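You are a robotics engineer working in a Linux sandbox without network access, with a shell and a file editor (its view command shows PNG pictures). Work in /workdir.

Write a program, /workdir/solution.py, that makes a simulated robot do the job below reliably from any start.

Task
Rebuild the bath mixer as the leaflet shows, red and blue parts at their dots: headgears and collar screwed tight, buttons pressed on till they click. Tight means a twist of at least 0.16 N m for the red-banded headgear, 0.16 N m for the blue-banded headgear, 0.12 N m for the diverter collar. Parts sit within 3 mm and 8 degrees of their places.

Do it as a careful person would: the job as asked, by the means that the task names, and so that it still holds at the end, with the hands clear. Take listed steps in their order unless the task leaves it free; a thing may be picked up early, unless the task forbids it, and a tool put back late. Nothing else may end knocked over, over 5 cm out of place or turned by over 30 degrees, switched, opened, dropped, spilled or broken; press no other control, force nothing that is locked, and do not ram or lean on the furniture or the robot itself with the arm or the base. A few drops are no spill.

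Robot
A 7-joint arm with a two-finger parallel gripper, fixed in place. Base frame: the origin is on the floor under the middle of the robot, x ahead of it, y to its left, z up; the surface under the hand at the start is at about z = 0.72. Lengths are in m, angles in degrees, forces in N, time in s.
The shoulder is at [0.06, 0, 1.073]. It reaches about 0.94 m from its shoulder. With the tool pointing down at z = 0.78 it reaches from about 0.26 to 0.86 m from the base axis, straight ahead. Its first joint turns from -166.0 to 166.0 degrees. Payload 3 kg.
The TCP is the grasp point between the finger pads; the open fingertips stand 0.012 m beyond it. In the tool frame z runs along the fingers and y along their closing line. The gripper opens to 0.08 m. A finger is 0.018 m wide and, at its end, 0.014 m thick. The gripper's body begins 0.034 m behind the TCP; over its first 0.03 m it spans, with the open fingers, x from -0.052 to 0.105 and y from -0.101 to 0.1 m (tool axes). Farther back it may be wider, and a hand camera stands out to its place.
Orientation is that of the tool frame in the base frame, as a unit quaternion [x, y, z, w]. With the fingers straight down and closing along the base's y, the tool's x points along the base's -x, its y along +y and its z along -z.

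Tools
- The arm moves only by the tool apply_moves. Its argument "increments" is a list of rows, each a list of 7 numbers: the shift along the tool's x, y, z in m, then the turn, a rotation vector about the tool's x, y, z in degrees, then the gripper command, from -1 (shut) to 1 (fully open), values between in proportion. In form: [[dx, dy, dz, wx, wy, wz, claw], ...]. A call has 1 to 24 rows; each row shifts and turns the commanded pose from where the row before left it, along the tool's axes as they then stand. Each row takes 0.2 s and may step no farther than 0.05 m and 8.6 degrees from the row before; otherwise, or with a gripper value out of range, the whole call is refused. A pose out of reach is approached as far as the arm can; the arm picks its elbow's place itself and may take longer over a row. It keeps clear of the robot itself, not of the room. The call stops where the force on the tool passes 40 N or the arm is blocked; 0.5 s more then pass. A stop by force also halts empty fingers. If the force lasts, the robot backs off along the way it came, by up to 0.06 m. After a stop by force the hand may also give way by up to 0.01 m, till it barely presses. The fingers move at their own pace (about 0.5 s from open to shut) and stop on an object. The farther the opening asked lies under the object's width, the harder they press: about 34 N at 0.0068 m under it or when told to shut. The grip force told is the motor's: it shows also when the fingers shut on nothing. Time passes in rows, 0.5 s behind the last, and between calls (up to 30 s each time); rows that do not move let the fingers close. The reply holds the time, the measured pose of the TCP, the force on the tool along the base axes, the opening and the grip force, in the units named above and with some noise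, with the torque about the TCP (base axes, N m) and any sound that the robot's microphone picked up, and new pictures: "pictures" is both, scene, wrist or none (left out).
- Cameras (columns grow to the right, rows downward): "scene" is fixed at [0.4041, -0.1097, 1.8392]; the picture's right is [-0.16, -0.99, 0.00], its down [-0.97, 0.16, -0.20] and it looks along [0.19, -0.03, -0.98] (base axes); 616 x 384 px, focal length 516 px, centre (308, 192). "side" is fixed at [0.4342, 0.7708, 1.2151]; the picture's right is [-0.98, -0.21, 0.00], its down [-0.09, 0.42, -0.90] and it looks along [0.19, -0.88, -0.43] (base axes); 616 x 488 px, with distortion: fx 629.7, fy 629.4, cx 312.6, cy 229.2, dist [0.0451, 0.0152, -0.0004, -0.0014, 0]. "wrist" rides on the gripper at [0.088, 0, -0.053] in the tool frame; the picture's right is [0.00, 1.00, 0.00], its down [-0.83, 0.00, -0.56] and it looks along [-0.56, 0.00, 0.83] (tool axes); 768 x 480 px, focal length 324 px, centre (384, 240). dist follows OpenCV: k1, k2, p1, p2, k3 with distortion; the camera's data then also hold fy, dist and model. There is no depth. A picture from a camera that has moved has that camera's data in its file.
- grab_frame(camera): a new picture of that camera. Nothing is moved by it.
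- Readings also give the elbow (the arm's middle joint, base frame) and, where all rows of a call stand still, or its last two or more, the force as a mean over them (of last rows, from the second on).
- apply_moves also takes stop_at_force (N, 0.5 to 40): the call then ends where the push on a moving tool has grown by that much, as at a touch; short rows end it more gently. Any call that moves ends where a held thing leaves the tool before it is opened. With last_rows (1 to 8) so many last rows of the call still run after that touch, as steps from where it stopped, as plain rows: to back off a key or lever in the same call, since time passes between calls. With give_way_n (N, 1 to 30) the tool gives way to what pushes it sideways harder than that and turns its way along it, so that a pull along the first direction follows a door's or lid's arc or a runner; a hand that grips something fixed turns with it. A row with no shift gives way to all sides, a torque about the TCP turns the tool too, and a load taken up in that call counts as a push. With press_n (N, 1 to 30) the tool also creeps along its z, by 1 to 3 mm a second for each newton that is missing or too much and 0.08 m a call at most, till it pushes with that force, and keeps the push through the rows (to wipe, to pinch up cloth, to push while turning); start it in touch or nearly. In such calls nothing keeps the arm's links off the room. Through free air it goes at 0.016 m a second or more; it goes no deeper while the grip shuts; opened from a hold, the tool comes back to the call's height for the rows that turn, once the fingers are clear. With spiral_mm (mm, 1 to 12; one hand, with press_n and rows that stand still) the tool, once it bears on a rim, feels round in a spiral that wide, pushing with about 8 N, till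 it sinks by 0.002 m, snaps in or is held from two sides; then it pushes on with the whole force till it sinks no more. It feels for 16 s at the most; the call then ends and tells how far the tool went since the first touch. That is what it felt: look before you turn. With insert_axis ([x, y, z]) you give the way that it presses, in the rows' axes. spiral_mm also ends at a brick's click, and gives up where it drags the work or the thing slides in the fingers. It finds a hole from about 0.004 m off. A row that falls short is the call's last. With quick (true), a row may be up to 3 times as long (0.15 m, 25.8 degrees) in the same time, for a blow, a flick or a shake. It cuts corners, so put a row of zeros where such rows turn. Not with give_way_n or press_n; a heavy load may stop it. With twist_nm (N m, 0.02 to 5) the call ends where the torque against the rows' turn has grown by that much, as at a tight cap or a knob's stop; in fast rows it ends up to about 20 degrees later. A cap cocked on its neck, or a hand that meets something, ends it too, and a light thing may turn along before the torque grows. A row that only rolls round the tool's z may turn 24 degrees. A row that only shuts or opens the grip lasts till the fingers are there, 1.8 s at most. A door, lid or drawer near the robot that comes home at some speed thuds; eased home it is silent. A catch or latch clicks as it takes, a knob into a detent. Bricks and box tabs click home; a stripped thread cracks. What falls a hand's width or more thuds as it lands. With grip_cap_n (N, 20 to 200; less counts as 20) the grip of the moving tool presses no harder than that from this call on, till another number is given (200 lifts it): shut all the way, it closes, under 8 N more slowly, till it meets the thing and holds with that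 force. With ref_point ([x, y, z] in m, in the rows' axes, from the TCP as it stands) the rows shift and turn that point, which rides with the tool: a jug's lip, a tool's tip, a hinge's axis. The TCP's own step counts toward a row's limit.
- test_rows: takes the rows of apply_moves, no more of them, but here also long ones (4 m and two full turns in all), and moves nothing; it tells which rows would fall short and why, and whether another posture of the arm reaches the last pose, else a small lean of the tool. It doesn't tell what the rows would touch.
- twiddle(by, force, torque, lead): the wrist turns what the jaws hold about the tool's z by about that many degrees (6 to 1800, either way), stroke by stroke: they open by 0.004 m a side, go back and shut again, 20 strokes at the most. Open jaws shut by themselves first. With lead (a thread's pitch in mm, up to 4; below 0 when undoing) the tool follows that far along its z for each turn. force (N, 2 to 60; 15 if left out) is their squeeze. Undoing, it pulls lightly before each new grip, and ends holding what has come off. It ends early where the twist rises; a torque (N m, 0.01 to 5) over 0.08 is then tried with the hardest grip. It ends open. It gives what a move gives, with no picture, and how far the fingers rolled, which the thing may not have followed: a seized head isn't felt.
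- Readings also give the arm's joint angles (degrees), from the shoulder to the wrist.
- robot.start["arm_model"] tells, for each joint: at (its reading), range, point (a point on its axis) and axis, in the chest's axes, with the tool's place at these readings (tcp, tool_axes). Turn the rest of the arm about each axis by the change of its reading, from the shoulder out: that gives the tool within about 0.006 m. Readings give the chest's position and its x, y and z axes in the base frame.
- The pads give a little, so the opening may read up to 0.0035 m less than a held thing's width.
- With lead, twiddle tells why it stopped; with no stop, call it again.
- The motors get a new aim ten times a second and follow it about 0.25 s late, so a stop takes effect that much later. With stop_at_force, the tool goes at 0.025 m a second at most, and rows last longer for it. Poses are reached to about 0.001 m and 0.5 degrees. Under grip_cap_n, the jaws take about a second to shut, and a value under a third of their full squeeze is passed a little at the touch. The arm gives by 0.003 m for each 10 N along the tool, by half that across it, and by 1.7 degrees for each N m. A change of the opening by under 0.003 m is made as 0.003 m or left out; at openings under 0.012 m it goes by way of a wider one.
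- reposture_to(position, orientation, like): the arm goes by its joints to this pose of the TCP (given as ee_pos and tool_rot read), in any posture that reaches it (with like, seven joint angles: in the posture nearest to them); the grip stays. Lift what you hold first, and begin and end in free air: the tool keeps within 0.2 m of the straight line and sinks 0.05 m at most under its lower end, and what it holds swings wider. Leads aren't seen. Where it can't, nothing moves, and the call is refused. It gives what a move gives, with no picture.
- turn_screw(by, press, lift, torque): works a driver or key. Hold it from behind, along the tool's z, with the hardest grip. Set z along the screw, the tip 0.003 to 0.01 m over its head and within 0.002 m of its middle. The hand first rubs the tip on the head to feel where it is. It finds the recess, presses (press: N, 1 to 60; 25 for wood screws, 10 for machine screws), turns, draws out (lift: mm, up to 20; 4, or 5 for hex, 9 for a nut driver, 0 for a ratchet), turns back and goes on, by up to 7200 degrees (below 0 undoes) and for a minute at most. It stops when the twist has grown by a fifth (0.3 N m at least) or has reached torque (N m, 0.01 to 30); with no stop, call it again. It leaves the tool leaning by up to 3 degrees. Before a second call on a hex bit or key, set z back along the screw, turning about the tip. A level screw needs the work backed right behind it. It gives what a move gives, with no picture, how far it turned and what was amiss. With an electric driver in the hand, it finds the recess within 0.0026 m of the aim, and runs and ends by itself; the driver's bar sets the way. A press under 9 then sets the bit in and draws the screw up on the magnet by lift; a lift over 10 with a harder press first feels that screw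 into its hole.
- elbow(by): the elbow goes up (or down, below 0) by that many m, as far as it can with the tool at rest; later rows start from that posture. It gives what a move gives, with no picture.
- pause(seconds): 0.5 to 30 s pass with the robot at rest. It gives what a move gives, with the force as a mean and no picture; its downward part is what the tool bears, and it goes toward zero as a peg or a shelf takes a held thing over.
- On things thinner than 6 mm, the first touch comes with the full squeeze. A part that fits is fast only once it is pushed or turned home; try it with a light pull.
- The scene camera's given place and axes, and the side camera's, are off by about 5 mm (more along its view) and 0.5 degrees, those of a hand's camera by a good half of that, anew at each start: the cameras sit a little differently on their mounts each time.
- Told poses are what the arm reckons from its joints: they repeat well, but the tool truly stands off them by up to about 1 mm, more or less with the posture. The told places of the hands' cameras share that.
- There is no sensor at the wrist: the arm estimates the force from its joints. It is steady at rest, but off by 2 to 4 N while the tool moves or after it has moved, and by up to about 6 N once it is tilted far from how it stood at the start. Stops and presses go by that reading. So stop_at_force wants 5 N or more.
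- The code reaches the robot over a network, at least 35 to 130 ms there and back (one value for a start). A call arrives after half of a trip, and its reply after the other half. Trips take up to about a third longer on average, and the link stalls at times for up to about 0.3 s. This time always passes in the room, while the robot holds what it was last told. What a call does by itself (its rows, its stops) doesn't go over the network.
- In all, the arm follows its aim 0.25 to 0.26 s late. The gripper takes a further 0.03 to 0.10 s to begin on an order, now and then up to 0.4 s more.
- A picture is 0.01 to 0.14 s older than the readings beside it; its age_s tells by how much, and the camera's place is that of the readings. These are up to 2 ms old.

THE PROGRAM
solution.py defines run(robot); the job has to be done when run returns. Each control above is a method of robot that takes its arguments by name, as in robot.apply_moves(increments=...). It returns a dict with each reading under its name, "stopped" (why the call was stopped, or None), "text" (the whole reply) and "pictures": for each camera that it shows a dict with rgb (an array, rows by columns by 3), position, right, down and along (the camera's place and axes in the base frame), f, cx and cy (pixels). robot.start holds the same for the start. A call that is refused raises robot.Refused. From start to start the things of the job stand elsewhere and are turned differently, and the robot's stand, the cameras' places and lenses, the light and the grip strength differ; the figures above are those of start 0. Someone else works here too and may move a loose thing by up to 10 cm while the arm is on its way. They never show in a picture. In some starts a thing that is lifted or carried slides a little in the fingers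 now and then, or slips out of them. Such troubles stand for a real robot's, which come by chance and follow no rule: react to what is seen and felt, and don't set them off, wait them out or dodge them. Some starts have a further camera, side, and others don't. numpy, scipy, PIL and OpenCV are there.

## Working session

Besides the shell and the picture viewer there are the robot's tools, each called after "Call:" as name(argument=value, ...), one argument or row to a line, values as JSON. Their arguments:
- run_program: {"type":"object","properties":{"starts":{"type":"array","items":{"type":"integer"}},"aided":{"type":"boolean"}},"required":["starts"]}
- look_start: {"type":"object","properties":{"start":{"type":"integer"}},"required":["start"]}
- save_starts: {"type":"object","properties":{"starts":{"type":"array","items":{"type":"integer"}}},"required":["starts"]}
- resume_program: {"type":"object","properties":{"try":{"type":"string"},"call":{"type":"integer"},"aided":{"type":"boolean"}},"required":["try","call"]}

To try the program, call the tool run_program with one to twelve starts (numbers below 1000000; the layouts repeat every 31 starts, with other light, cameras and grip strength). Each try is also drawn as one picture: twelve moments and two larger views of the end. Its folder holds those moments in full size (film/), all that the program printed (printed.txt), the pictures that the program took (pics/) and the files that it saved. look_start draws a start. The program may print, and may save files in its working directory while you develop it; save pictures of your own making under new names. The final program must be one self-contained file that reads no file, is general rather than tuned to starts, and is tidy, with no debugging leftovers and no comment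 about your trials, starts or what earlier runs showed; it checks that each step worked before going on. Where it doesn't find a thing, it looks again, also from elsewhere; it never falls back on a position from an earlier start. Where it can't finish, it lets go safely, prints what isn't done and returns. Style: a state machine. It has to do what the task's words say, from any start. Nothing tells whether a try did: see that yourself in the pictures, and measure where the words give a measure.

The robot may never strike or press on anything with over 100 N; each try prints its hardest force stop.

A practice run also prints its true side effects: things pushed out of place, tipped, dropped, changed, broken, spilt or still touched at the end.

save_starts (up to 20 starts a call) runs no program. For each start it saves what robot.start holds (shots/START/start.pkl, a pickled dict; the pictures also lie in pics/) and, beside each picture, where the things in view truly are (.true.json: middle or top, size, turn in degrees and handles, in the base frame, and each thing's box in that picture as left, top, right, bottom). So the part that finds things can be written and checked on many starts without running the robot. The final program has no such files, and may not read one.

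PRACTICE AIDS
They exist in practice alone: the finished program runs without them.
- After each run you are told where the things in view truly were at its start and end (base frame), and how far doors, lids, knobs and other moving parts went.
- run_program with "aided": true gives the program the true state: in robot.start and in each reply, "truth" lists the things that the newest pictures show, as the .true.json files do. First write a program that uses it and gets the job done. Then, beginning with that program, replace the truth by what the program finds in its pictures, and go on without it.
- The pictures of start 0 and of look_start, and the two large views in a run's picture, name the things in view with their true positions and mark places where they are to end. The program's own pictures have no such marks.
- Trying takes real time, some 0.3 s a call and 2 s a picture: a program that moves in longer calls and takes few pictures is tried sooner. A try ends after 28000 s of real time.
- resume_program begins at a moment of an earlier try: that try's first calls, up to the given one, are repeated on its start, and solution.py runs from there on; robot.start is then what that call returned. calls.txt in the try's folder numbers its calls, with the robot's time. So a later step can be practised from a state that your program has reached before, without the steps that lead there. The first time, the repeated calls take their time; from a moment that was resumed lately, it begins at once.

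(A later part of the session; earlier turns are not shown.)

View /workdir/tmp/m1.png

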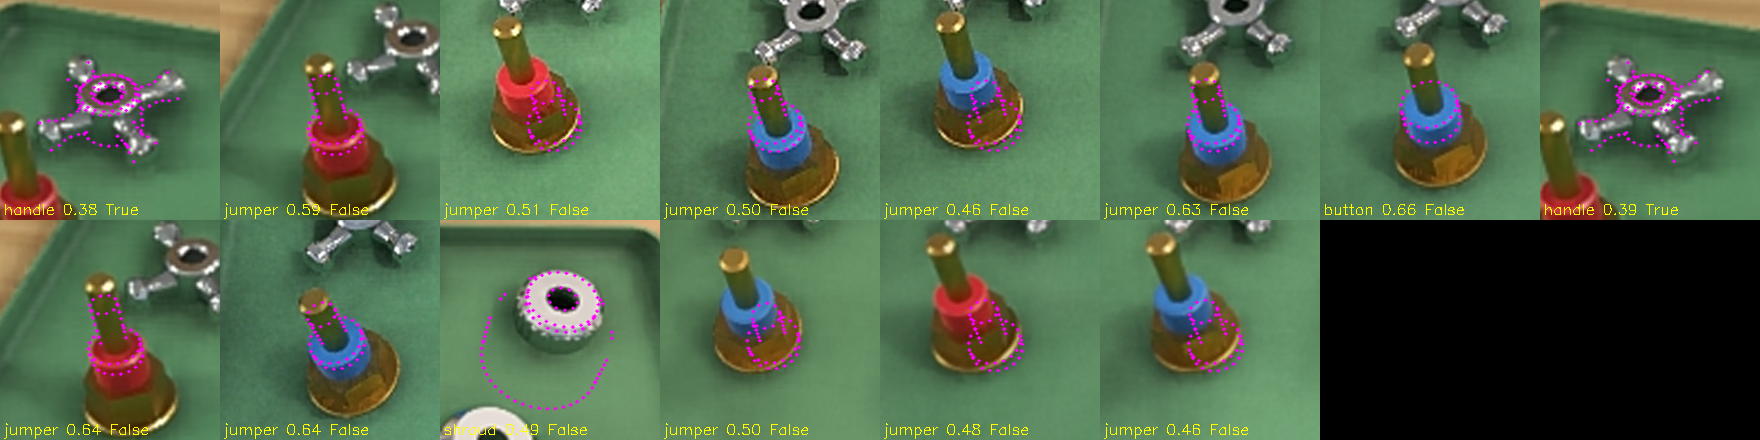

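```bash
cd /workdir && ls -la . src dev runs | head -120
```

```text
.:
total 52
drwxr-xr-x  9 agent agent 4096 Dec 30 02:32 .
drwxr-xr-x 22 root  root  4096 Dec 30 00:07 ..
drwxr-xr-x  2 agent agent 4096 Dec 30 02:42 dev
drwxr-xr-x  2 agent agent 4096 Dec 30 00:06 pics
drwxr-xr-x 30 agent agent 4096 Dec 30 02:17 runs
drwxr-xr-x 33 agent agent 4096 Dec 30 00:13 shots
-rw-r--r--  1 agent agent 9003 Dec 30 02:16 solution.py
drwxr-xr-x  2 agent agent 4096 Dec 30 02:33 src
drwxr-xr-x  3 agent agent 4096 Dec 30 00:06 start0
drwxr-xr-x  2 agent agent 4096 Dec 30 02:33 tmp

dev:
total 132
drwxr-xr-x 2 agent agent 4096 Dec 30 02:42 .
drwxr-xr-x 9 agent agent 4096 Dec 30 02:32 ..
-rw-r--r-- 1 agent agent 1101 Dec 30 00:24 ba.py
-rw-r--r-- 1 agent agent 2401 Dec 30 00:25 ba2.py
-rw-r--r-- 1 agent agent 2652 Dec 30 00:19 base.py
-rw-r--r-- 1 agent agent 4412 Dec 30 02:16 base2.py
-rw-r--r-- 1 agent agent  847 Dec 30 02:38 cal.py
-rw-r--r-- 1 agent agent  206 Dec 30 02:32 col.py
-rw-r--r-- 1 agent agent 1614 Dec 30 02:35 col2.py
-rw-r--r-- 1 agent agent 1122 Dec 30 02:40 det.py
-rw-r--r-- 1 agent agent  737 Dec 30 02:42 det2.py
-rw-r--r-- 1 agent agent  764 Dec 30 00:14 ex1.py
-rw-r--r-- 1 agent agent 1702 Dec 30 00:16 ex2.py
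-rw-r--r-- 1 agent agent 1437 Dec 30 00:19 ex3.py
-rw-r--r-- 1 agent agent 1228 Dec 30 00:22 ex4.py
-rw-r--r-- 1 agent agent 2676 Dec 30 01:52 ex5.py
-rw-r--r-- 1 agent agent 4522 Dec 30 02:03 ex6.py
-rw-r--r-- 1 agent agent 4591 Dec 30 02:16 ex7.py
-rw-r--r-- 1 agent agent 1143 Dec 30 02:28 hand.py
-rw-r--r-- 1 agent agent 1066 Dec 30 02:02 lay.py
-rw-r--r-- 1 agent agent  679 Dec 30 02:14 lg.py
-rw-r--r-- 1 agent agent 1415 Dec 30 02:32 lib.py
-rw-r--r-- 1 agent agent  558 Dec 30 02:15 lm.py
-rw-r--r-- 1 agent agent  310 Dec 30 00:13 mont.py
-rw-r--r-- 1 agent agent  921 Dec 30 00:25 parts.py
-rw-r--r-- 1 agent agent 1088 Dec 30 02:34 pm.py
-rw-r--r-- 1 agent agent 2662 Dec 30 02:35 prof.py
-rw-r--r-- 1 agent agent  452 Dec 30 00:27 sh.py
-rw-r--r-- 1 agent agent  293 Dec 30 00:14 truth.py
-rw-r--r-- 1 agent agent 2088 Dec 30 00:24 vis0.py

runs:
total 120
drwxr-xr-x 30 agent agent 4096 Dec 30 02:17 .
drwxr-xr-x  9 agent agent 4096 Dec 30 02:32 ..
drwxr-xr-x  3 agent agent 4096 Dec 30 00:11 002_start1
drwxr-xr-x  4 agent agent 4096 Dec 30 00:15 004_start0
drwxr-xr-x  4 agent agent 4096 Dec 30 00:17 005_start0
drwxr-xr-x  4 agent agent 4096 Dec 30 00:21 006_start0
drwxr-xr-x  4 agent agent 4096 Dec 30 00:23 007_start0
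drwxr-xr-x  4 agent agent 4096 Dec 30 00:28 008_start0
drwxr-xr-x  4 agent agent 4096 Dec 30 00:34 009_start0
drwxr-xr-x  4 agent agent 4096 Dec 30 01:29 010_start0
drwxr-xr-x  4 agent agent 4096 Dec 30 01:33 011_start0
drwxr-xr-x  4 agent agent 4096 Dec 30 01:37 012_start0
drwxr-xr-x  4 agent agent 4096 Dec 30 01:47 013_start0
drwxr-xr-x  4 agent agent 4096 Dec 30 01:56 014_start0
drwxr-xr-x  4 agent agent 4096 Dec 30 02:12 015_start11
drwxr-xr-x  4 agent agent 4096 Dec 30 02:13 015_start2
drwxr-xr-x  4 agent agent 4096 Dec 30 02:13 015_start3
drwxr-xr-x  4 agent agent 4096 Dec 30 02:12 015_start5
drwxr-xr-x  4 agent agent 4096 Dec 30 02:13 015_start7
drwxr-xr-x  4 agent agent 4096 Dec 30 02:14 015_start9
drwxr-xr-x  4 agent agent 4096 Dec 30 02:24 016_start11
drwxr-xr-x  4 agent agent 4096 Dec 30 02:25 016_start13
drwxr-xr-x  4 agent agent 4096 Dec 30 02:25 016_start15
drwxr-xr-x  4 agent agent 4096 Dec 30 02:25 016_start16
drwxr-xr-x  4 agent agent 4096 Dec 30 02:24 016_start18
drwxr-xr-x  4 agent agent 4096 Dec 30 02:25 016_start20
drwxr-xr-x  4 agent agent 4096 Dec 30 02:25 016_start22
drwxr-xr-x  4 agent agent 4096 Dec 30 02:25 016_start24
drwxr-xr-x  4 agent agent 4096 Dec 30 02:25 016_start26
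drwxr-xr-x  4 agent agent 4096 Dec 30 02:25 016_start28

src:
total 48
drwxr-xr-x 2 agent agent 4096 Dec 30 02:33 .
drwxr-xr-x 9 agent agent 4096 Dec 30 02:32 ..
-rw-r--r-- 1 agent agent 2203 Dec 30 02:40 a_head.py
-rw-r--r-- 1 agent agent 4407 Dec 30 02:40 b_picture.py
-rw-r--r-- 1 agent agent 9605 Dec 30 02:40 c_shapes.py
-rw-r--r-- 1 agent agent 5528 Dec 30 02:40 d_things.py
-rw-r--r-- 1 agent agent 6765 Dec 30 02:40 e_find.py
```

```bash
cd /workdir && cat src/a_head.py src/b_picture.py src/c_shapes.py
```

```text
"""Rebuilds the bath mixer with one arm and its wrist camera.

Lengths are in metres and angles in degrees; the outlines of the parts are listed in millimetres.
"""
from dataclasses import dataclass, field
from functools import cached_property

import cv2
import numpy as np
from scipy.optimize import least_squares
from scipy.spatial.transform import Rotation

MM = 0.001
UP = np.array([0.0, 0.0, 1.0])
TABLE = 0.72


def unit(v):
    return v / np.maximum(np.linalg.norm(v, axis=-1, keepdims=True), 1e-12)


def wrap(angle, period=360.0):
    return (angle + period / 2) % period - period / 2


def bearing(v):
    return float(np.degrees(np.arctan2(v[1], v[0])))


def heading(angle):
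    return np.array([np.cos(np.radians(angle)), np.sin(np.radians(angle)), 0.0])


def turned(axis, angle):
    return Rotation.from_euler(axis, angle, degrees=True)


def gap(a, b):
    """Distance between two points as seen from above."""
    return float(np.hypot(a[0] - b[0], a[1] - b[1]))


def at_height(p, z):
    return np.array([p[0], p[1], z])


class Pose:
    """A place and a turn. For a part, the place is the middle of its foot."""

    def __init__(self, place, turn=None):
        self.place = np.array(place, float)
        self.turn = Rotation.identity() if turn is None else turn
        self.matrix = self.turn.as_matrix()

    def apply(self, points):
        return self.place + np.asarray(points) @ self.matrix.T

    def undo(self, points):
        return (points - self.place) @ self.matrix

    def times(self, other):
        return Pose(self.apply(other.place), self.turn * other.turn)

    def inverse(self):
        return Pose(self.undo(np.zeros(3)), self.turn.inv())

    def shifted(self, shift):
        return Pose(self.place + shift, self.turn)

    def at(self, z):
        return Pose(at_height(self.place, z), self.turn)

    @property
    def axis(self):
        return self.matrix[:, 2]

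    @property
    def lean(self):
        return float(np.degrees(np.arccos(np.clip(self.axis[2], -1, 1))))

    @property
    def yaw(self):
        return bearing(self.matrix[:, 1]) - 90


def tool_pose(reply):
    return Pose(reply["ee_pos"], Rotation.from_quat(reply["tool_rot"]))


# ---------------------------------------------------------------- pictures

class Picture:
    """A wrist picture with the camera and the hand as they stood."""

    def __init__(self, reply, mount):
        shot = reply["pictures"]["wrist"]
        self.rgb = np.asarray(shot["rgb"])
        self.focal = shot["f"]
        self.centre = np.array([shot["cx"], shot["cy"]]) - 0.5
        self.told_eye = np.array(shot["position"], float)
        self.told_axes = Rotation.from_matrix(np.stack([shot["right"], shot["down"], shot["along"]], 1)).as_matrix()
        self.tool = tool_pose(reply)
        self.fingers = [(box, self.tool) for box in finger_boxes(reply["width"])]
        self.set_mount(mount)

    def set_mount(self, mount):
        """Corrects the told camera by a shift and a small turn, both in its own axes."""
        self.eye = self.told_eye + self.told_axes @ mount[:3]
        self.axes = self.told_axes @ Rotation.from_rotvec(mount[3:6]).as_matrix()

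    def project(self, points):
        q = (points - self.eye) @ self.axes
        return q[..., :2] / np.maximum(q[..., 2:], 1e-3) * self.focal + self.centre

    def on_level(self, pixels, z):
        """Where the rays through the pixels meet the level z."""
        flat = (np.asarray(pixels, float) - self.centre) / self.focal
        rays = np.concatenate([flat, np.ones_like(flat[..., :1])], -1) @ self.axes.T
        return self.eye + rays * ((z - self.eye[2]) / np.minimum(rays[..., 2:], -1e-3))

    def sees(self, points, screens=()):
        """Which points are in the frame, and hidden neither by a finger nor by one of the screens."""
        pixels = self.project(points)
        seen = np.all((pixels > 4) & (pixels < np.array(self.rgb.shape[1::-1]) - 5), -1)
        for solid, pose in self.fingers + list(screens):
            if seen.any():
                seen[seen] = ~solid.hides(pose.undo(points[seen]), pose.undo(self.eye))
        return seen

    @cached_property
    def smooth(self):
        return cv2.GaussianBlur(self.rgb.astype(np.float32), (0, 0), 0.7)

    @cached_property
    def grain(self):
        """The direction of the edge at each pixel, as the cosine and sine of twice its normal's angle."""
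        gx, gy = (cv2.Sobel(self.smooth, cv2.CV_32F, *order, scale=0.125) for order in ((1, 0), (0, 1)))
        xx, yy, xy = (gx * gx).sum(2), (gy * gy).sum(2), (gx * gy).sum(2)
        return np.dstack([xx - yy, 2 * xy]) / (xx + yy + 40.0)[..., None]

    @cached_property
    def broad_grain(self):
        return cv2.GaussianBlur(self.grain, (0, 0), 1.8)

    @cached_property
    def paints(self):
        """A mask for each paint, told apart by the log ratios of red and of blue to green."""
        light = np.log(self.smooth + 6.0)
        red, blue = light[..., 0] - light[..., 1], light[..., 2] - light[..., 1]
        masks = {"red": (red > 0.45) & (red + blue > 0.35),
                 "blue": (red < -0.1) & (blue - red > 0.45),
                 "orange": (red > 0.33) & (blue < -0.36) & (red + blue < 0.35),
                 "brass": (red < 0.45) & (blue < -0.52),
                 "green": (red < -0.14) & (blue < -0.1) & (blue > -0.55),
                 "grey": (np.abs(red) < 0.14) & (np.abs(blue) < 0.18) & (light[..., 1] > 4.0)}
        return {name: mask.astype(np.uint8) for name, mask in masks.items()}

    def edges_near(self, pixels, normals, reach):
        """The strongest edge along each normal: its offset in pixels and whether there is one."""
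        steps = np.arange(-reach - 1, reach + 1.01, 0.5)
        line = (pixels[:, None] + normals[:, None] * steps[:, None]).astype(np.float32)
        profile = cv2.remap(self.smooth, line, None, cv2.INTER_CUBIC, borderMode=cv2.BORDER_REPLICATE)
        slope = np.linalg.norm(profile[:, 2:] - profile[:, :-2], axis=2)
        best, rows = np.argmax(slope[:, 1:-1], 1) + 1, np.arange(len(slope))
        before, peak, after = slope[rows, best - 1], slope[rows, best], slope[rows, best + 1]
        offset = steps[best + 1] + 0.25 * (before - after) / np.minimum(before - 2 * peak + after, -1e-6)
        return offset, (peak >= before) & (peak >= after) & (peak > 7)


def sample(image, pixels):
    flat = pixels.reshape(-1, pixels.shape[-2], 2).astype(np.float32)
    values = cv2.remap(image, flat, None, cv2.INTER_LINEAR, borderMode=cv2.BORDER_CONSTANT)
    return values.reshape(pixels.shape[:-1] + image.shape[2:])


# ---------------------------------------------------------------- shapes and their fit to pictures

class Box:
    """A block between two corners."""

    def __init__(self, one, other):
        self.low, self.high = np.minimum(one, other) * MM, np.maximum(one, other) * MM

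    def hides(self, points, eye):
        way = np.where(np.abs(points - eye) < 1e-9, 1e-9, points - eye)
        a, b = (self.low - eye) / way, (self.high - eye) / way
        enter, leave = np.minimum(a, b).max(-1), np.maximum(a, b).min(-1)
        return (enter < leave) & (enter < 1)

    def distance(self, points):
        """How far the points are outside the block; below 0 inside it."""
        beyond = np.maximum(self.low - points, points - self.high)
        return np.linalg.norm(np.maximum(beyond, 0), axis=-1) + np.minimum(beyond.max(-1), 0)

    @cached_property
    def cloud(self):
        """Points on the block's faces."""
        counts = np.ceil((self.high - self.low) / (6 * MM)).astype(int) + 1
        points = np.stack(np.meshgrid(*map(np.linspace, self.low, self.high, counts)), -1).reshape(-1, 3)
        return points[self.distance(points) > -1e-6]


class Lathe:
    """A turned solid. Its section runs up the outside; each corner is (radius, height, marks, paint).

    The mark "o" says that the corner shows as a rim, "|" that the face after it shows its flanks.
    """
    CELL = 0.25 * MM
    MARCH = np.cumsum(np.linspace(0.9, 4.5, 24)) * MM

    def __init__(self, *corners):
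        self.corners = [(c[0] * MM, c[1] * MM, *(c[2:] + ("", ""))[:2]) for c in corners]
        self.section = np.array([c[:2] for c in self.corners])
        self.radius, self.height = self.section.max(0)
        cells = np.round(self.section / self.CELL).astype(np.int32)
        solid = cv2.fillPoly(np.zeros(cells.max(0)[::-1] + 2, np.uint8), [cells], 1)
        solid = cv2.erode(solid, np.ones((3, 3), np.uint8))
        solid[0] = 0
        self.solid = solid > 0

    def faces(self):
        return zip(self.corners, self.corners[1:])

    def hides(self, points, eye):
        steps = points[:, None] + unit(eye - points)[:, None] * self.MARCH[:, None]
        column = np.minimum(np.hypot(steps[..., 0], steps[..., 1]) / self.CELL + 0.5, self.solid.shape[1] - 1)
        row = np.clip(steps[..., 2] / self.CELL + 0.5, 0, self.solid.shape[0] - 1)
        return self.solid[row.astype(int), column.astype(int)].any(1)

    def contour(self, eye, spacing):
        """Points on the rims and flanks, and the lines' directions there."""
        points, directions = [np.zeros((0, 3))], [np.zeros((0, 3))]
        for radius, z, marks, _ in self.corners:
            if "o" in marks:
                spokes = spokes_for(radius, spacing)
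                points.append(radius * spokes + z * UP)
                directions.append(np.cross(UP, spokes))
        for (r0, z0, marks, _), (r1, z1, _, _) in self.faces():
            if "|" in marks:
                cosine = (r0 + (r1 - r0) / (z1 - z0) * (eye[2] - z0)) / max(np.hypot(eye[0], eye[1]), 1e-6)
                count = max(1, round((z1 - z0) / spacing))
                for side in (1, -1) if abs(cosine) < 0.95 else ():
                    spoke = heading(bearing(eye) + side * np.degrees(np.arccos(cosine)))
                    low, high = r0 * spoke + z0 * UP, r1 * spoke + z1 * UP
                    points.append(low + np.outer((np.arange(count) + 0.5) / count, high - low))
                    directions.append(np.tile(unit(high - low), (count, 1)))
        return np.vstack(points), np.vstack(directions)

    def patches(self, spacing):
        """Points on each face, with the face's paint."""
        for (r0, z0, _, paint), (r1, z1, _, _) in self.faces():
            count = max(1, round(np.hypot(r1 - r0, z1 - z0) / spacing))
            for share in (np.arange(count) + 0.5) / count:
                radius = r0 + share * (r1 - r0)
                yield paint, radius * spokes_for(radius, spacing) + (z0 + share * (z1 - z0)) * UP

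    @cached_property
    def cloud(self):
        return np.vstack([points for _, points in self.patches(4 * MM)])


def spokes_for(radius, spacing):
    angles = np.linspace(0, 2 * np.pi, max(6, int(2 * np.pi * radius / spacing)), endpoint=False)
    return np.stack([np.cos(angles), np.sin(angles), 0 * angles], 1)


class Model:
    """Turned solids that are fixed to each other, each with its pose."""

    def __init__(self, *pieces):
        self.pieces = [piece if isinstance(piece, tuple) else (piece, Pose(np.zeros(3))) for piece in pieces]

    def placed(self, pose):
        return [(lathe, pose.times(own)) for lathe, own in self.pieces]

    def contour(self, picture, pose, screens=(), spacing=1.5 * MM):
        """The contour points that the picture shows, and the contour's normals in the picture."""
        points, directions = [], []
        for lathe, own in self.placed(pose):
            p, d = lathe.contour(own.undo(picture.eye), spacing)
            points.append(own.apply(p))
            directions.append(own.turn.apply(d))
        points, directions = np.vstack(points), np.vstack(directions)
        seen = picture.sees(points, [*self.placed(pose), *screens])
        points, directions = points[seen], directions[seen]
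        along = unit(picture.project(points + 1e-4 * directions) - picture.project(points))
        return points, along[:, ::-1] * [-1, 1]

    def match(self, picture, pose, shifts, screens=(), broad=False):
        """How well the picture shows the model, up to 1, for each shift of the pose; None if it is out of sight."""
        points, normals = self.contour(picture, pose, screens, 2 * MM)
        if len(points) < 15:
            return None
        doubled = np.stack([normals[:, 0] ** 2 - normals[:, 1] ** 2, 2 * normals[:, 0] * normals[:, 1]], 1)
        grain = sample(picture.broad_grain if broad else picture.grain, picture.project(points + shifts[:, None]))
        scores = (grain * doubled).sum(2).mean(1)
        shares = []
        for paint, own in self.patches.items():
            points = pose.apply(own)
            points = points[picture.sees(points, [*self.placed(pose), *screens])]
            if len(points) >= 5:
                shares.append(sample(picture.paints[paint], picture.project(points + shifts[:, None])).mean(1))
        return scores - (0.6 * np.maximum(0.7 - np.mean(shares, 0), 0) if shares else 0)

    def score(self, pictures, pose, screens=()):
        """The mean match of the pictures that have the model in sight."""
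        scores = [self.match(picture, pose, np.zeros((1, 3)), screens) for picture in pictures]
        scores = [score[0] for score in scores if score is not None]
        return float(np.mean(scores)) if scores else -1.0

    @cached_property
    def patches(self):
        found = {}
        for lathe, own in self.pieces:
            for paint, points in lathe.patches(3 * MM):
                found.setdefault(paint, []).append(own.apply(points))
        return {paint: np.vstack(points) for paint, points in found.items() if paint}


def lattice(spans, step):
    """Shifts that fill a box, given by its half widths."""
    axes = [np.arange(-round(span / step), round(span / step) + 1) * step for span in spans]
    return np.stack(np.meshgrid(*axes), -1).reshape(-1, 3)


def best_shift(pictures, model, pose, shifts, screens=(), broad=False):
    """The score and the pose of the shift that matches best."""
    scores = [model.match(picture, pose, shifts, screens, broad) for picture in pictures]
    scores = [score for score in scores if score is not None]
    if not scores:
        return -1.0, pose
    mean = np.mean(scores, 0)
    return float(mean.max()), Pose(pose.place + shifts[np.argmax(mean)], pose.turn)


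def refine(pictures, model, pose, doubt, screens=(), reaches=(3, 2, 1.5), axes=None, mount=None):
    """Fits the model's contour to the edges in the pictures.

    doubt: how far the pose may be off, three shifts and three turns in the given axes (0: not at all).
    With a mount given, the camera's mount error is fitted too, in place.
    """
    axes = Rotation.identity() if axes is None else axes
    scale = np.r_[doubt[:3], np.radians(doubt[3:]), MOUNT_DOUBT if mount is not None else []]
    free = scale > 0
    values = np.r_[np.zeros(6), mount if mount is not None else []]

    def posed(x):
        values[free] = x * scale[free]
        if mount is not None:
            mount[:] = values[6:]
            for picture in pictures:
                picture.set_mount(mount)
        return Pose(pose.place + axes.apply(values[:3]), Rotation.from_rotvec(axes.apply(values[3:6])) * pose.turn)

    def errors(x):
        now = posed(x)
        off = np.concatenate([((picture.project(now.apply(own)) - found) * normals).sum(1)
                              for picture, own, found, normals in pairs]) / 0.5
        return np.r_[np.sign(off) * np.sqrt(np.log1p(off ** 2)) * 0.5, x]

    x = values[free] / scale[free]
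    for reach in reaches:
        now, pairs = posed(x), []
        for picture in pictures:
            points, normals = model.contour(picture, now, screens)
            if len(points):
                pixels = picture.project(points)
                offset, good = picture.edges_near(pixels, normals, reach)
                pairs.append((picture, now.undo(points)[good], (pixels + normals * offset[:, None])[good], normals[good]))
        if pairs:
            x = least_squares(errors, x, diff_step=None, max_nfev=12, xtol=1e-3, ftol=1e-4).x
    return posed(x)


MOUNT_DOUBT = np.r_[[4 * MM] * 3, np.radians([0.4] * 3)]
```

```bash
cd /workdir && cat src/d_things.py src/e_find.py
```

```text
# ---------------------------------------------------------------- the mixer and its parts

TAP_PITCH = 0.09
DOT_PLACES = {"red": np.array([-0.047, TAP_PITCH, 0.0302]), "blue": np.array([-0.047, -TAP_PITCH, 0.0302])}
DOT = Lathe((0, 0), (8.8, 0, "o"), (0, 0.1))
TAP = Lathe((0, 30), (22.4, 30), (22.4, 74.4, "o"), (12.8, 74.4), (12.8, 79.4, "o"), (10.5, 79.4, "o"), (10.5, 68), (0, 68))
NECK = Lathe((0, 30), (12.5, 30), (12.5, 91.7, "o"), (8.8, 91.7, "o"), (8.8, 70), (0, 70))
BODY = Model(NECK, *[(TAP, Pose(np.array([0, side * TAP_PITCH, 0]))) for side in (1, -1)],
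             *[(DOT, Pose(place)) for place in DOT_PLACES.values()])

BOARD = Box((-65, -135, 0), (45, 135, 29))
PIPES = [Box((-13, -66, 45), (13, 66, 72)), Box((-106, -11, 45), (-14, 11, 76))]
TRAY_WALLS = [Box((side * 107, -120, 0), (side * 110, 120, 16)) for side in (1, -1)]
TRAY_WALLS += [Box((-110, side * 117, 0), (110, side * 120, 16)) for side in (1, -1)]
TRAY_SIZE = np.array([0.22, 0.24])
TRAY_FLOOR = 0.004
TRAY_RIM = 0.016
RING_POST = 0.012

PISTON = Lathe((0, 0), (8, 0.8, "o|", "brass"), (8, 18.8, "o"), (6.5, 20), (5.5, 20, "|"), (5.5, 34), (6, 34, "o|", "grey"),
               (6, 44, "", "grey"), (4, 46, "o", "grey"), (0, 46))
COLLAR = Lathe((12.5, 0), (16, 0, "o|"), (16, 10), (15.8, 11.6, "o"), (14, 14, "o", "grey"), (6.4, 14, "o"), (6.4, 11),
               (12.5, 11))
JUMPER = Lathe((0, 0), (9.4, 0.4, "o|"), (9.5, 6, "o"), (8.2, 7, "", "brass"), (4.7, 7, "|", "brass"), (4.8, 25.8, "o"),
               (3.8, 26.9, "", "brass"), (0, 27))
RING = Lathe((13.3, 0, "o"), (17.5, 0, "o|", "orange"), (17.6, 4.5, "o", "orange"), (13.2, 4.5, "o"))
SHROUD = Lathe((20.5, 0), (22.1, 0, "o|"), (22, 18, "|"), (20, 25, "|"), (16, 31), (11.9, 33.9, "o|"), (12, 37, "o", "grey"),
               (4.9, 37, "o"), (4.9, 33), (20.5, 18))
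HUB = Lathe((4.9, 0), (11, 1, "o|"), (10.9, 15, "o"), (10, 15.9, "o", "grey"), (5.8, 16, "o"), (4.9, 14.8, "o"))
SPOKE = Lathe((0, 10), (4, 10, "|"), (3.2, 19, "|"), (5, 24, "|"), (5, 28), (3, 29.5), (0, 29.5))
HANDLE = Model(HUB, *[(SPOKE, Pose(0.008 * UP, turned("z", angle) * turned("y", 90))) for angle in (0, 90, 180, 270)])


def headgear(colour):
    return Lathe((0, 0), (10, 0), (10, 4), (16.4, 4.7, "o|"), (16.4, 6, "", "brass"), (12.5, 6, "", "brass"), (12.5, 20),
                 (9, 20, "o|", colour), (9.1, 30.1, "o"), (8, 31, "", colour), (4.3, 31, "o|", "brass"), (4.5, 58.5, "o"),
                 (3.3, 59.8, "o"), (0, 60))


def button(colour):
    return Lathe((0, 0), (10.2, 0.2, "o|", colour), (10, 10.2, "o", colour), (8, 11.5, "", colour), (0, 12))


def finger_boxes(opening):
    """The two fingers in the tool's axes; they flare outwards above their pads."""
    inner = opening / 2 / MM
    steps = [(9.5, 0.5, 14.5, 12, -8), (11, 3, 22, -8, -20), (12, 8, 30, -20, -34)]
    return [Box((-x, side * (inner + near), low), (x, side * (inner + far), high))
            for x, near, far, low, high in steps for side in (1, -1)]


HAND = [Box((-21, -102, -34), (21, 102, -60)), Box((-32, -104, -60), (32, 104, -110)),
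        Box((-53, -20, -47), (-30, 20, -92)), Box((68, -20, -44), (120, 20, -92)), Box((-50, -50, -100), (50, 50, -250))]


@dataclass(eq=False)
class Part:
    """A part of the mixer. Its heights on the body are those of its foot over the table."""
    kind: str
    model: Model
    side: int           # where it goes: 1 the hot tap, 0 the middle, -1 the cold tap
    tray: int           # the side of the tray that it comes in
    paint: str          # the paint by which it is spotted
    paint_at: float     # that paint's height over the foot
    tips: float         # the fingertips' height over the foot when it is carried
    width: float        # the opening of that grip
    entry: float        # where it first meets the body
    rest: float         # where lowering it ends
    seat: float         # where it sits in the end
    twist: float = 0.0  # the twist that screws it tight, in N m
    pose: Pose = None   # where it was last seen
    fitted: bool = False

    @property
    def name(self):
        return {1: "hot ", 0: "diverter ", -1: "cold "}[self.side] + self.kind

    @property
    def lathe(self):
        return self.model.pieces[0][0]

    @property
    def radius(self):
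        return SPOKE.height if self.kind == "handle" else self.lathe.radius


def leaflet_parts():
    """The parts in the order of the leaflet."""
    def part(kind, shape, side, tray, paint, *sizes, twist=0.0):
        model = shape if isinstance(shape, Model) else Model(shape)
        return Part(kind, model, side, tray, paint, *(size * MM for size in sizes), twist)

    taps = ((1, "red"), (-1, "blue"))
    return [part("piston", PISTON, 0, 1, "grey", 42, 31, 11, 92, 70, 70),
            part("collar", COLLAR, 0, -1, "grey", 14, 2.5, 31, 105, 87, 82, twist=0.22),
            *[part("jumper", JUMPER, side, side, "brass", 12, 15, 9, 80, 68, 68) for side, _ in taps],
            *[part("ring", RING, side, side, "orange", 4, -1.5, 34.3, 80, 76, 74.7) for side, _ in taps],
            *[part("headgear", headgear(colour), side, side, colour, 27, 21.5, 17, 95, 80, 76, twist=0.32)
              for side, colour in taps],
            *[part("shroud", SHROUD, side, side, "grey", 37, 9, 43, 104, 83, 75) for side, _ in taps],
            *[part("handle", HANDLE, side, side, "grey", 16, 2.5, 31.3, 136, 112, 112) for side, _ in taps],
            *[part("button", button(colour), side, side, colour, 9, 2.5, 19.5, 136, 130, 129) for side, colour in taps]]


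# ---------------------------------------------------------------- finding the body

def dots_in(picture, colour, level):
    """The middles of the patches of this colour that have a dot's size and roundness at that level."""
    outlines, _ = cv2.findContours(picture.paints[colour], cv2.RETR_EXTERNAL, cv2.CHAIN_APPROX_NONE)
    for outline in outlines:
        if len(outline) >= 12:
            flat = (picture.on_level(outline[:, 0], level)[:, :2] / MM).astype(np.float32)
            moments = cv2.moments(flat)
            radius = np.sqrt(moments["m00"] / np.pi)
            if 6.5 < radius < 11.5 and cv2.minEnclosingCircle(flat)[1] < 1.25 * radius:
                yield np.array([moments["m10"] / moments["m00"] * MM, moments["m01"] / moments["m00"] * MM, level])


def body_candidates(picture):
    """The poses of the body that the pairs of a red and a blue dot in the picture suggest."""
    level = TABLE + DOT_PLACES["red"][2]
    for red in dots_in(picture, "red", level):
        for blue in dots_in(picture, "blue", level):
            if abs(gap(red, blue) - 2 * TAP_PITCH) < 0.009:
                turn = turned("z", bearing(red - blue) - 90)
                yield Pose((red + blue) / 2 - turn.apply((DOT_PLACES["red"] + DOT_PLACES["blue"]) / 2), turn)


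def calibrate(pictures, body):
    """Finds the camera's mount error and the body's pose from pictures taken all round the body."""
    sightings = []
    for picture in pictures:
        for colour, own in DOT_PLACES.items():
            dot = body.apply(own)
            sightings += [(picture, own, picture.project(seen)) for seen in dots_in(picture, colour, dot[2])
                          if gap(seen, dot) < 0.025]

    def posed(x):
        for picture in pictures:
            picture.set_mount(x[:6] * MOUNT_DOUBT)
        return Pose(body.place + x[6:9] * [0.02, 0.02, 0.001], turned("z", 5 * x[9]) * body.turn)

    def errors(x):
        now = posed(x)
        return np.r_[np.ravel([picture.project(now.apply(own)) - pixel for picture, own, pixel in sightings]), x]

    x = least_squares(errors, np.zeros(10), loss="soft_l1").x
    mount, rough = x[:6] * MOUNT_DOUBT, posed(x)
    return mount, refine(pictures, BODY, rough.at(TABLE), [0.01, 0.01, 0.001, 0, 0, 3], reaches=(4, 3, 2, 1.5), mount=mount)


# ---------------------------------------------------------------- finding trays and parts

def trays_in(picture):
    """The green areas in the picture: their poses, and whether each shows a whole tray."""
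    mask = cv2.morphologyEx(picture.paints["green"], cv2.MORPH_OPEN, np.ones((3, 3), np.uint8))
    for outline in cv2.findContours(mask, cv2.RETR_EXTERNAL, cv2.CHAIN_APPROX_SIMPLE)[0]:
        flat = (picture.on_level(outline[:, 0], TABLE + TRAY_RIM)[:, :2] / MM).astype(np.float32)
        if len(flat) > 3 and 8e3 < cv2.contourArea(flat) < 8e4:
            middle, size, angle = cv2.minAreaRect(flat)
            place = at_height(np.array(middle) * MM, TABLE)
            yaw = bearing(place) + wrap(angle - bearing(place), 90)
            if size[0] != size[1]:
                yaw = bearing(place) + wrap(angle + 90 * (size[0] > size[1]) - bearing(place), 180)
            yield Pose(place, turned("z", yaw)), bool(np.abs(np.sort(size) * MM - TRAY_SIZE).max() < 0.008)


def spot(picture, part, level, turns, screens=()):
    """The likeliest poses of the part, with their scores, if it rests at that level turned in one of these ways."""
    tile, spread = 0.018, lattice([0.011, 0.011, 0], 1.5 * MM)
    rows, columns = np.nonzero(picture.paints[part.paint][::2, ::2])
    pixels = np.stack([columns, rows], 1) * 2
    floor = picture.on_level(pixels, level + MM)
    near = np.linalg.norm(floor - picture.eye, axis=1) < 0.45
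    pixels = pixels[near][picture.sees(floor[near], screens)]
    found = []
    for turn in turns:
        mark = turn.apply(part.paint_at * UP)
        points = picture.on_level(pixels, level - lowest(part, turn) + mark[2]) - mark
        cells, counts = np.unique(np.round(points[:, :2] / tile), axis=0, return_counts=True)
        cells = cells[counts >= 4]
        for block in np.unique(cells // 4, axis=0):
            places = np.array([at_height(cell * tile, points[0, 2]) for cell in cells[(cells // 4 == block).all(1)]])
            shifts = places[:, None] - places.mean(0) + spread
            start = Pose(places.mean(0), turn)
            scores = part.model.match(picture, start, shifts.reshape(-1, 3), broad=True)
            if scores is not None:
                found += [(row.max(), start.shifted(own[row.argmax()])) for row, own in zip(scores.reshape(len(places), -1), shifts)]
    found = [sharpen([picture], part, pose, screens) for _, pose in distinct(found, part)[:4]]
    return distinct(found, part)


def sharpen(pictures, part, pose, screens=()):
    """The best match close to a rough pose; a handle or a lying part is also turned a little."""
    middle = middle_of(part, pose)
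    hits = []
    for angle in (0, -3, 3, -6, 6) if part.kind == "handle" or 30 < pose.lean < 150 else (0,):
        turn = turned("z", angle)
        start = Pose(middle + turn.apply(pose.place - middle), turn * pose.turn)
        hits.append(best_shift(pictures, part.model, start, lattice([0.002, 0.002, 0], 0.5 * MM), screens))
    return max(hits, key=lambda hit: hit[0])


def upright_turns(part):
    return [turned("z", angle) for angle in range(0, 90 if part.kind == "handle" else 1, 15)]


def survey(picture, parts, screens=()):
    """Looks for parts that stand in a tray. The plainest come first, and no two are seen in the same spot."""
    order = ["headgear", "ring", "piston", "collar", "shroud", "handle", "jumper", "button"]
    screens, found = list(screens), {}
    for part in sorted(parts, key=lambda part: order.index(part.kind)):
        level = TABLE + (RING_POST if part.kind == "ring" else TRAY_FLOOR)
        found[part] = [hit for hit in spot(picture, part, level, upright_turns(part), screens) if hit[0] > 0.35]
        if found[part] and found[part][0][0] > 0.45:
            screens += part.model.placed(found[part][0][1])
    return found


def lowest(part, turn):
    """The height of the part's lowest point over its foot's middle, when it is turned so."""
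    upright = turn.apply(UP)[2]
    return float((part.lathe.section @ [-np.sqrt(max(1 - upright ** 2, 0)), upright]).min())


def middle_of(part, pose):
    return pose.apply(part.lathe.height / 2 * UP)


def distinct(hits, part):
    """The hits from the best down, one for each spot."""
    kept = []
    for score, pose in sorted(hits, key=lambda hit: -hit[0])[:60]:
        if all(gap(middle_of(part, pose), middle_of(part, other)) > 0.012 for _, other in kept):
            kept.append((score, pose))
    return kept
```

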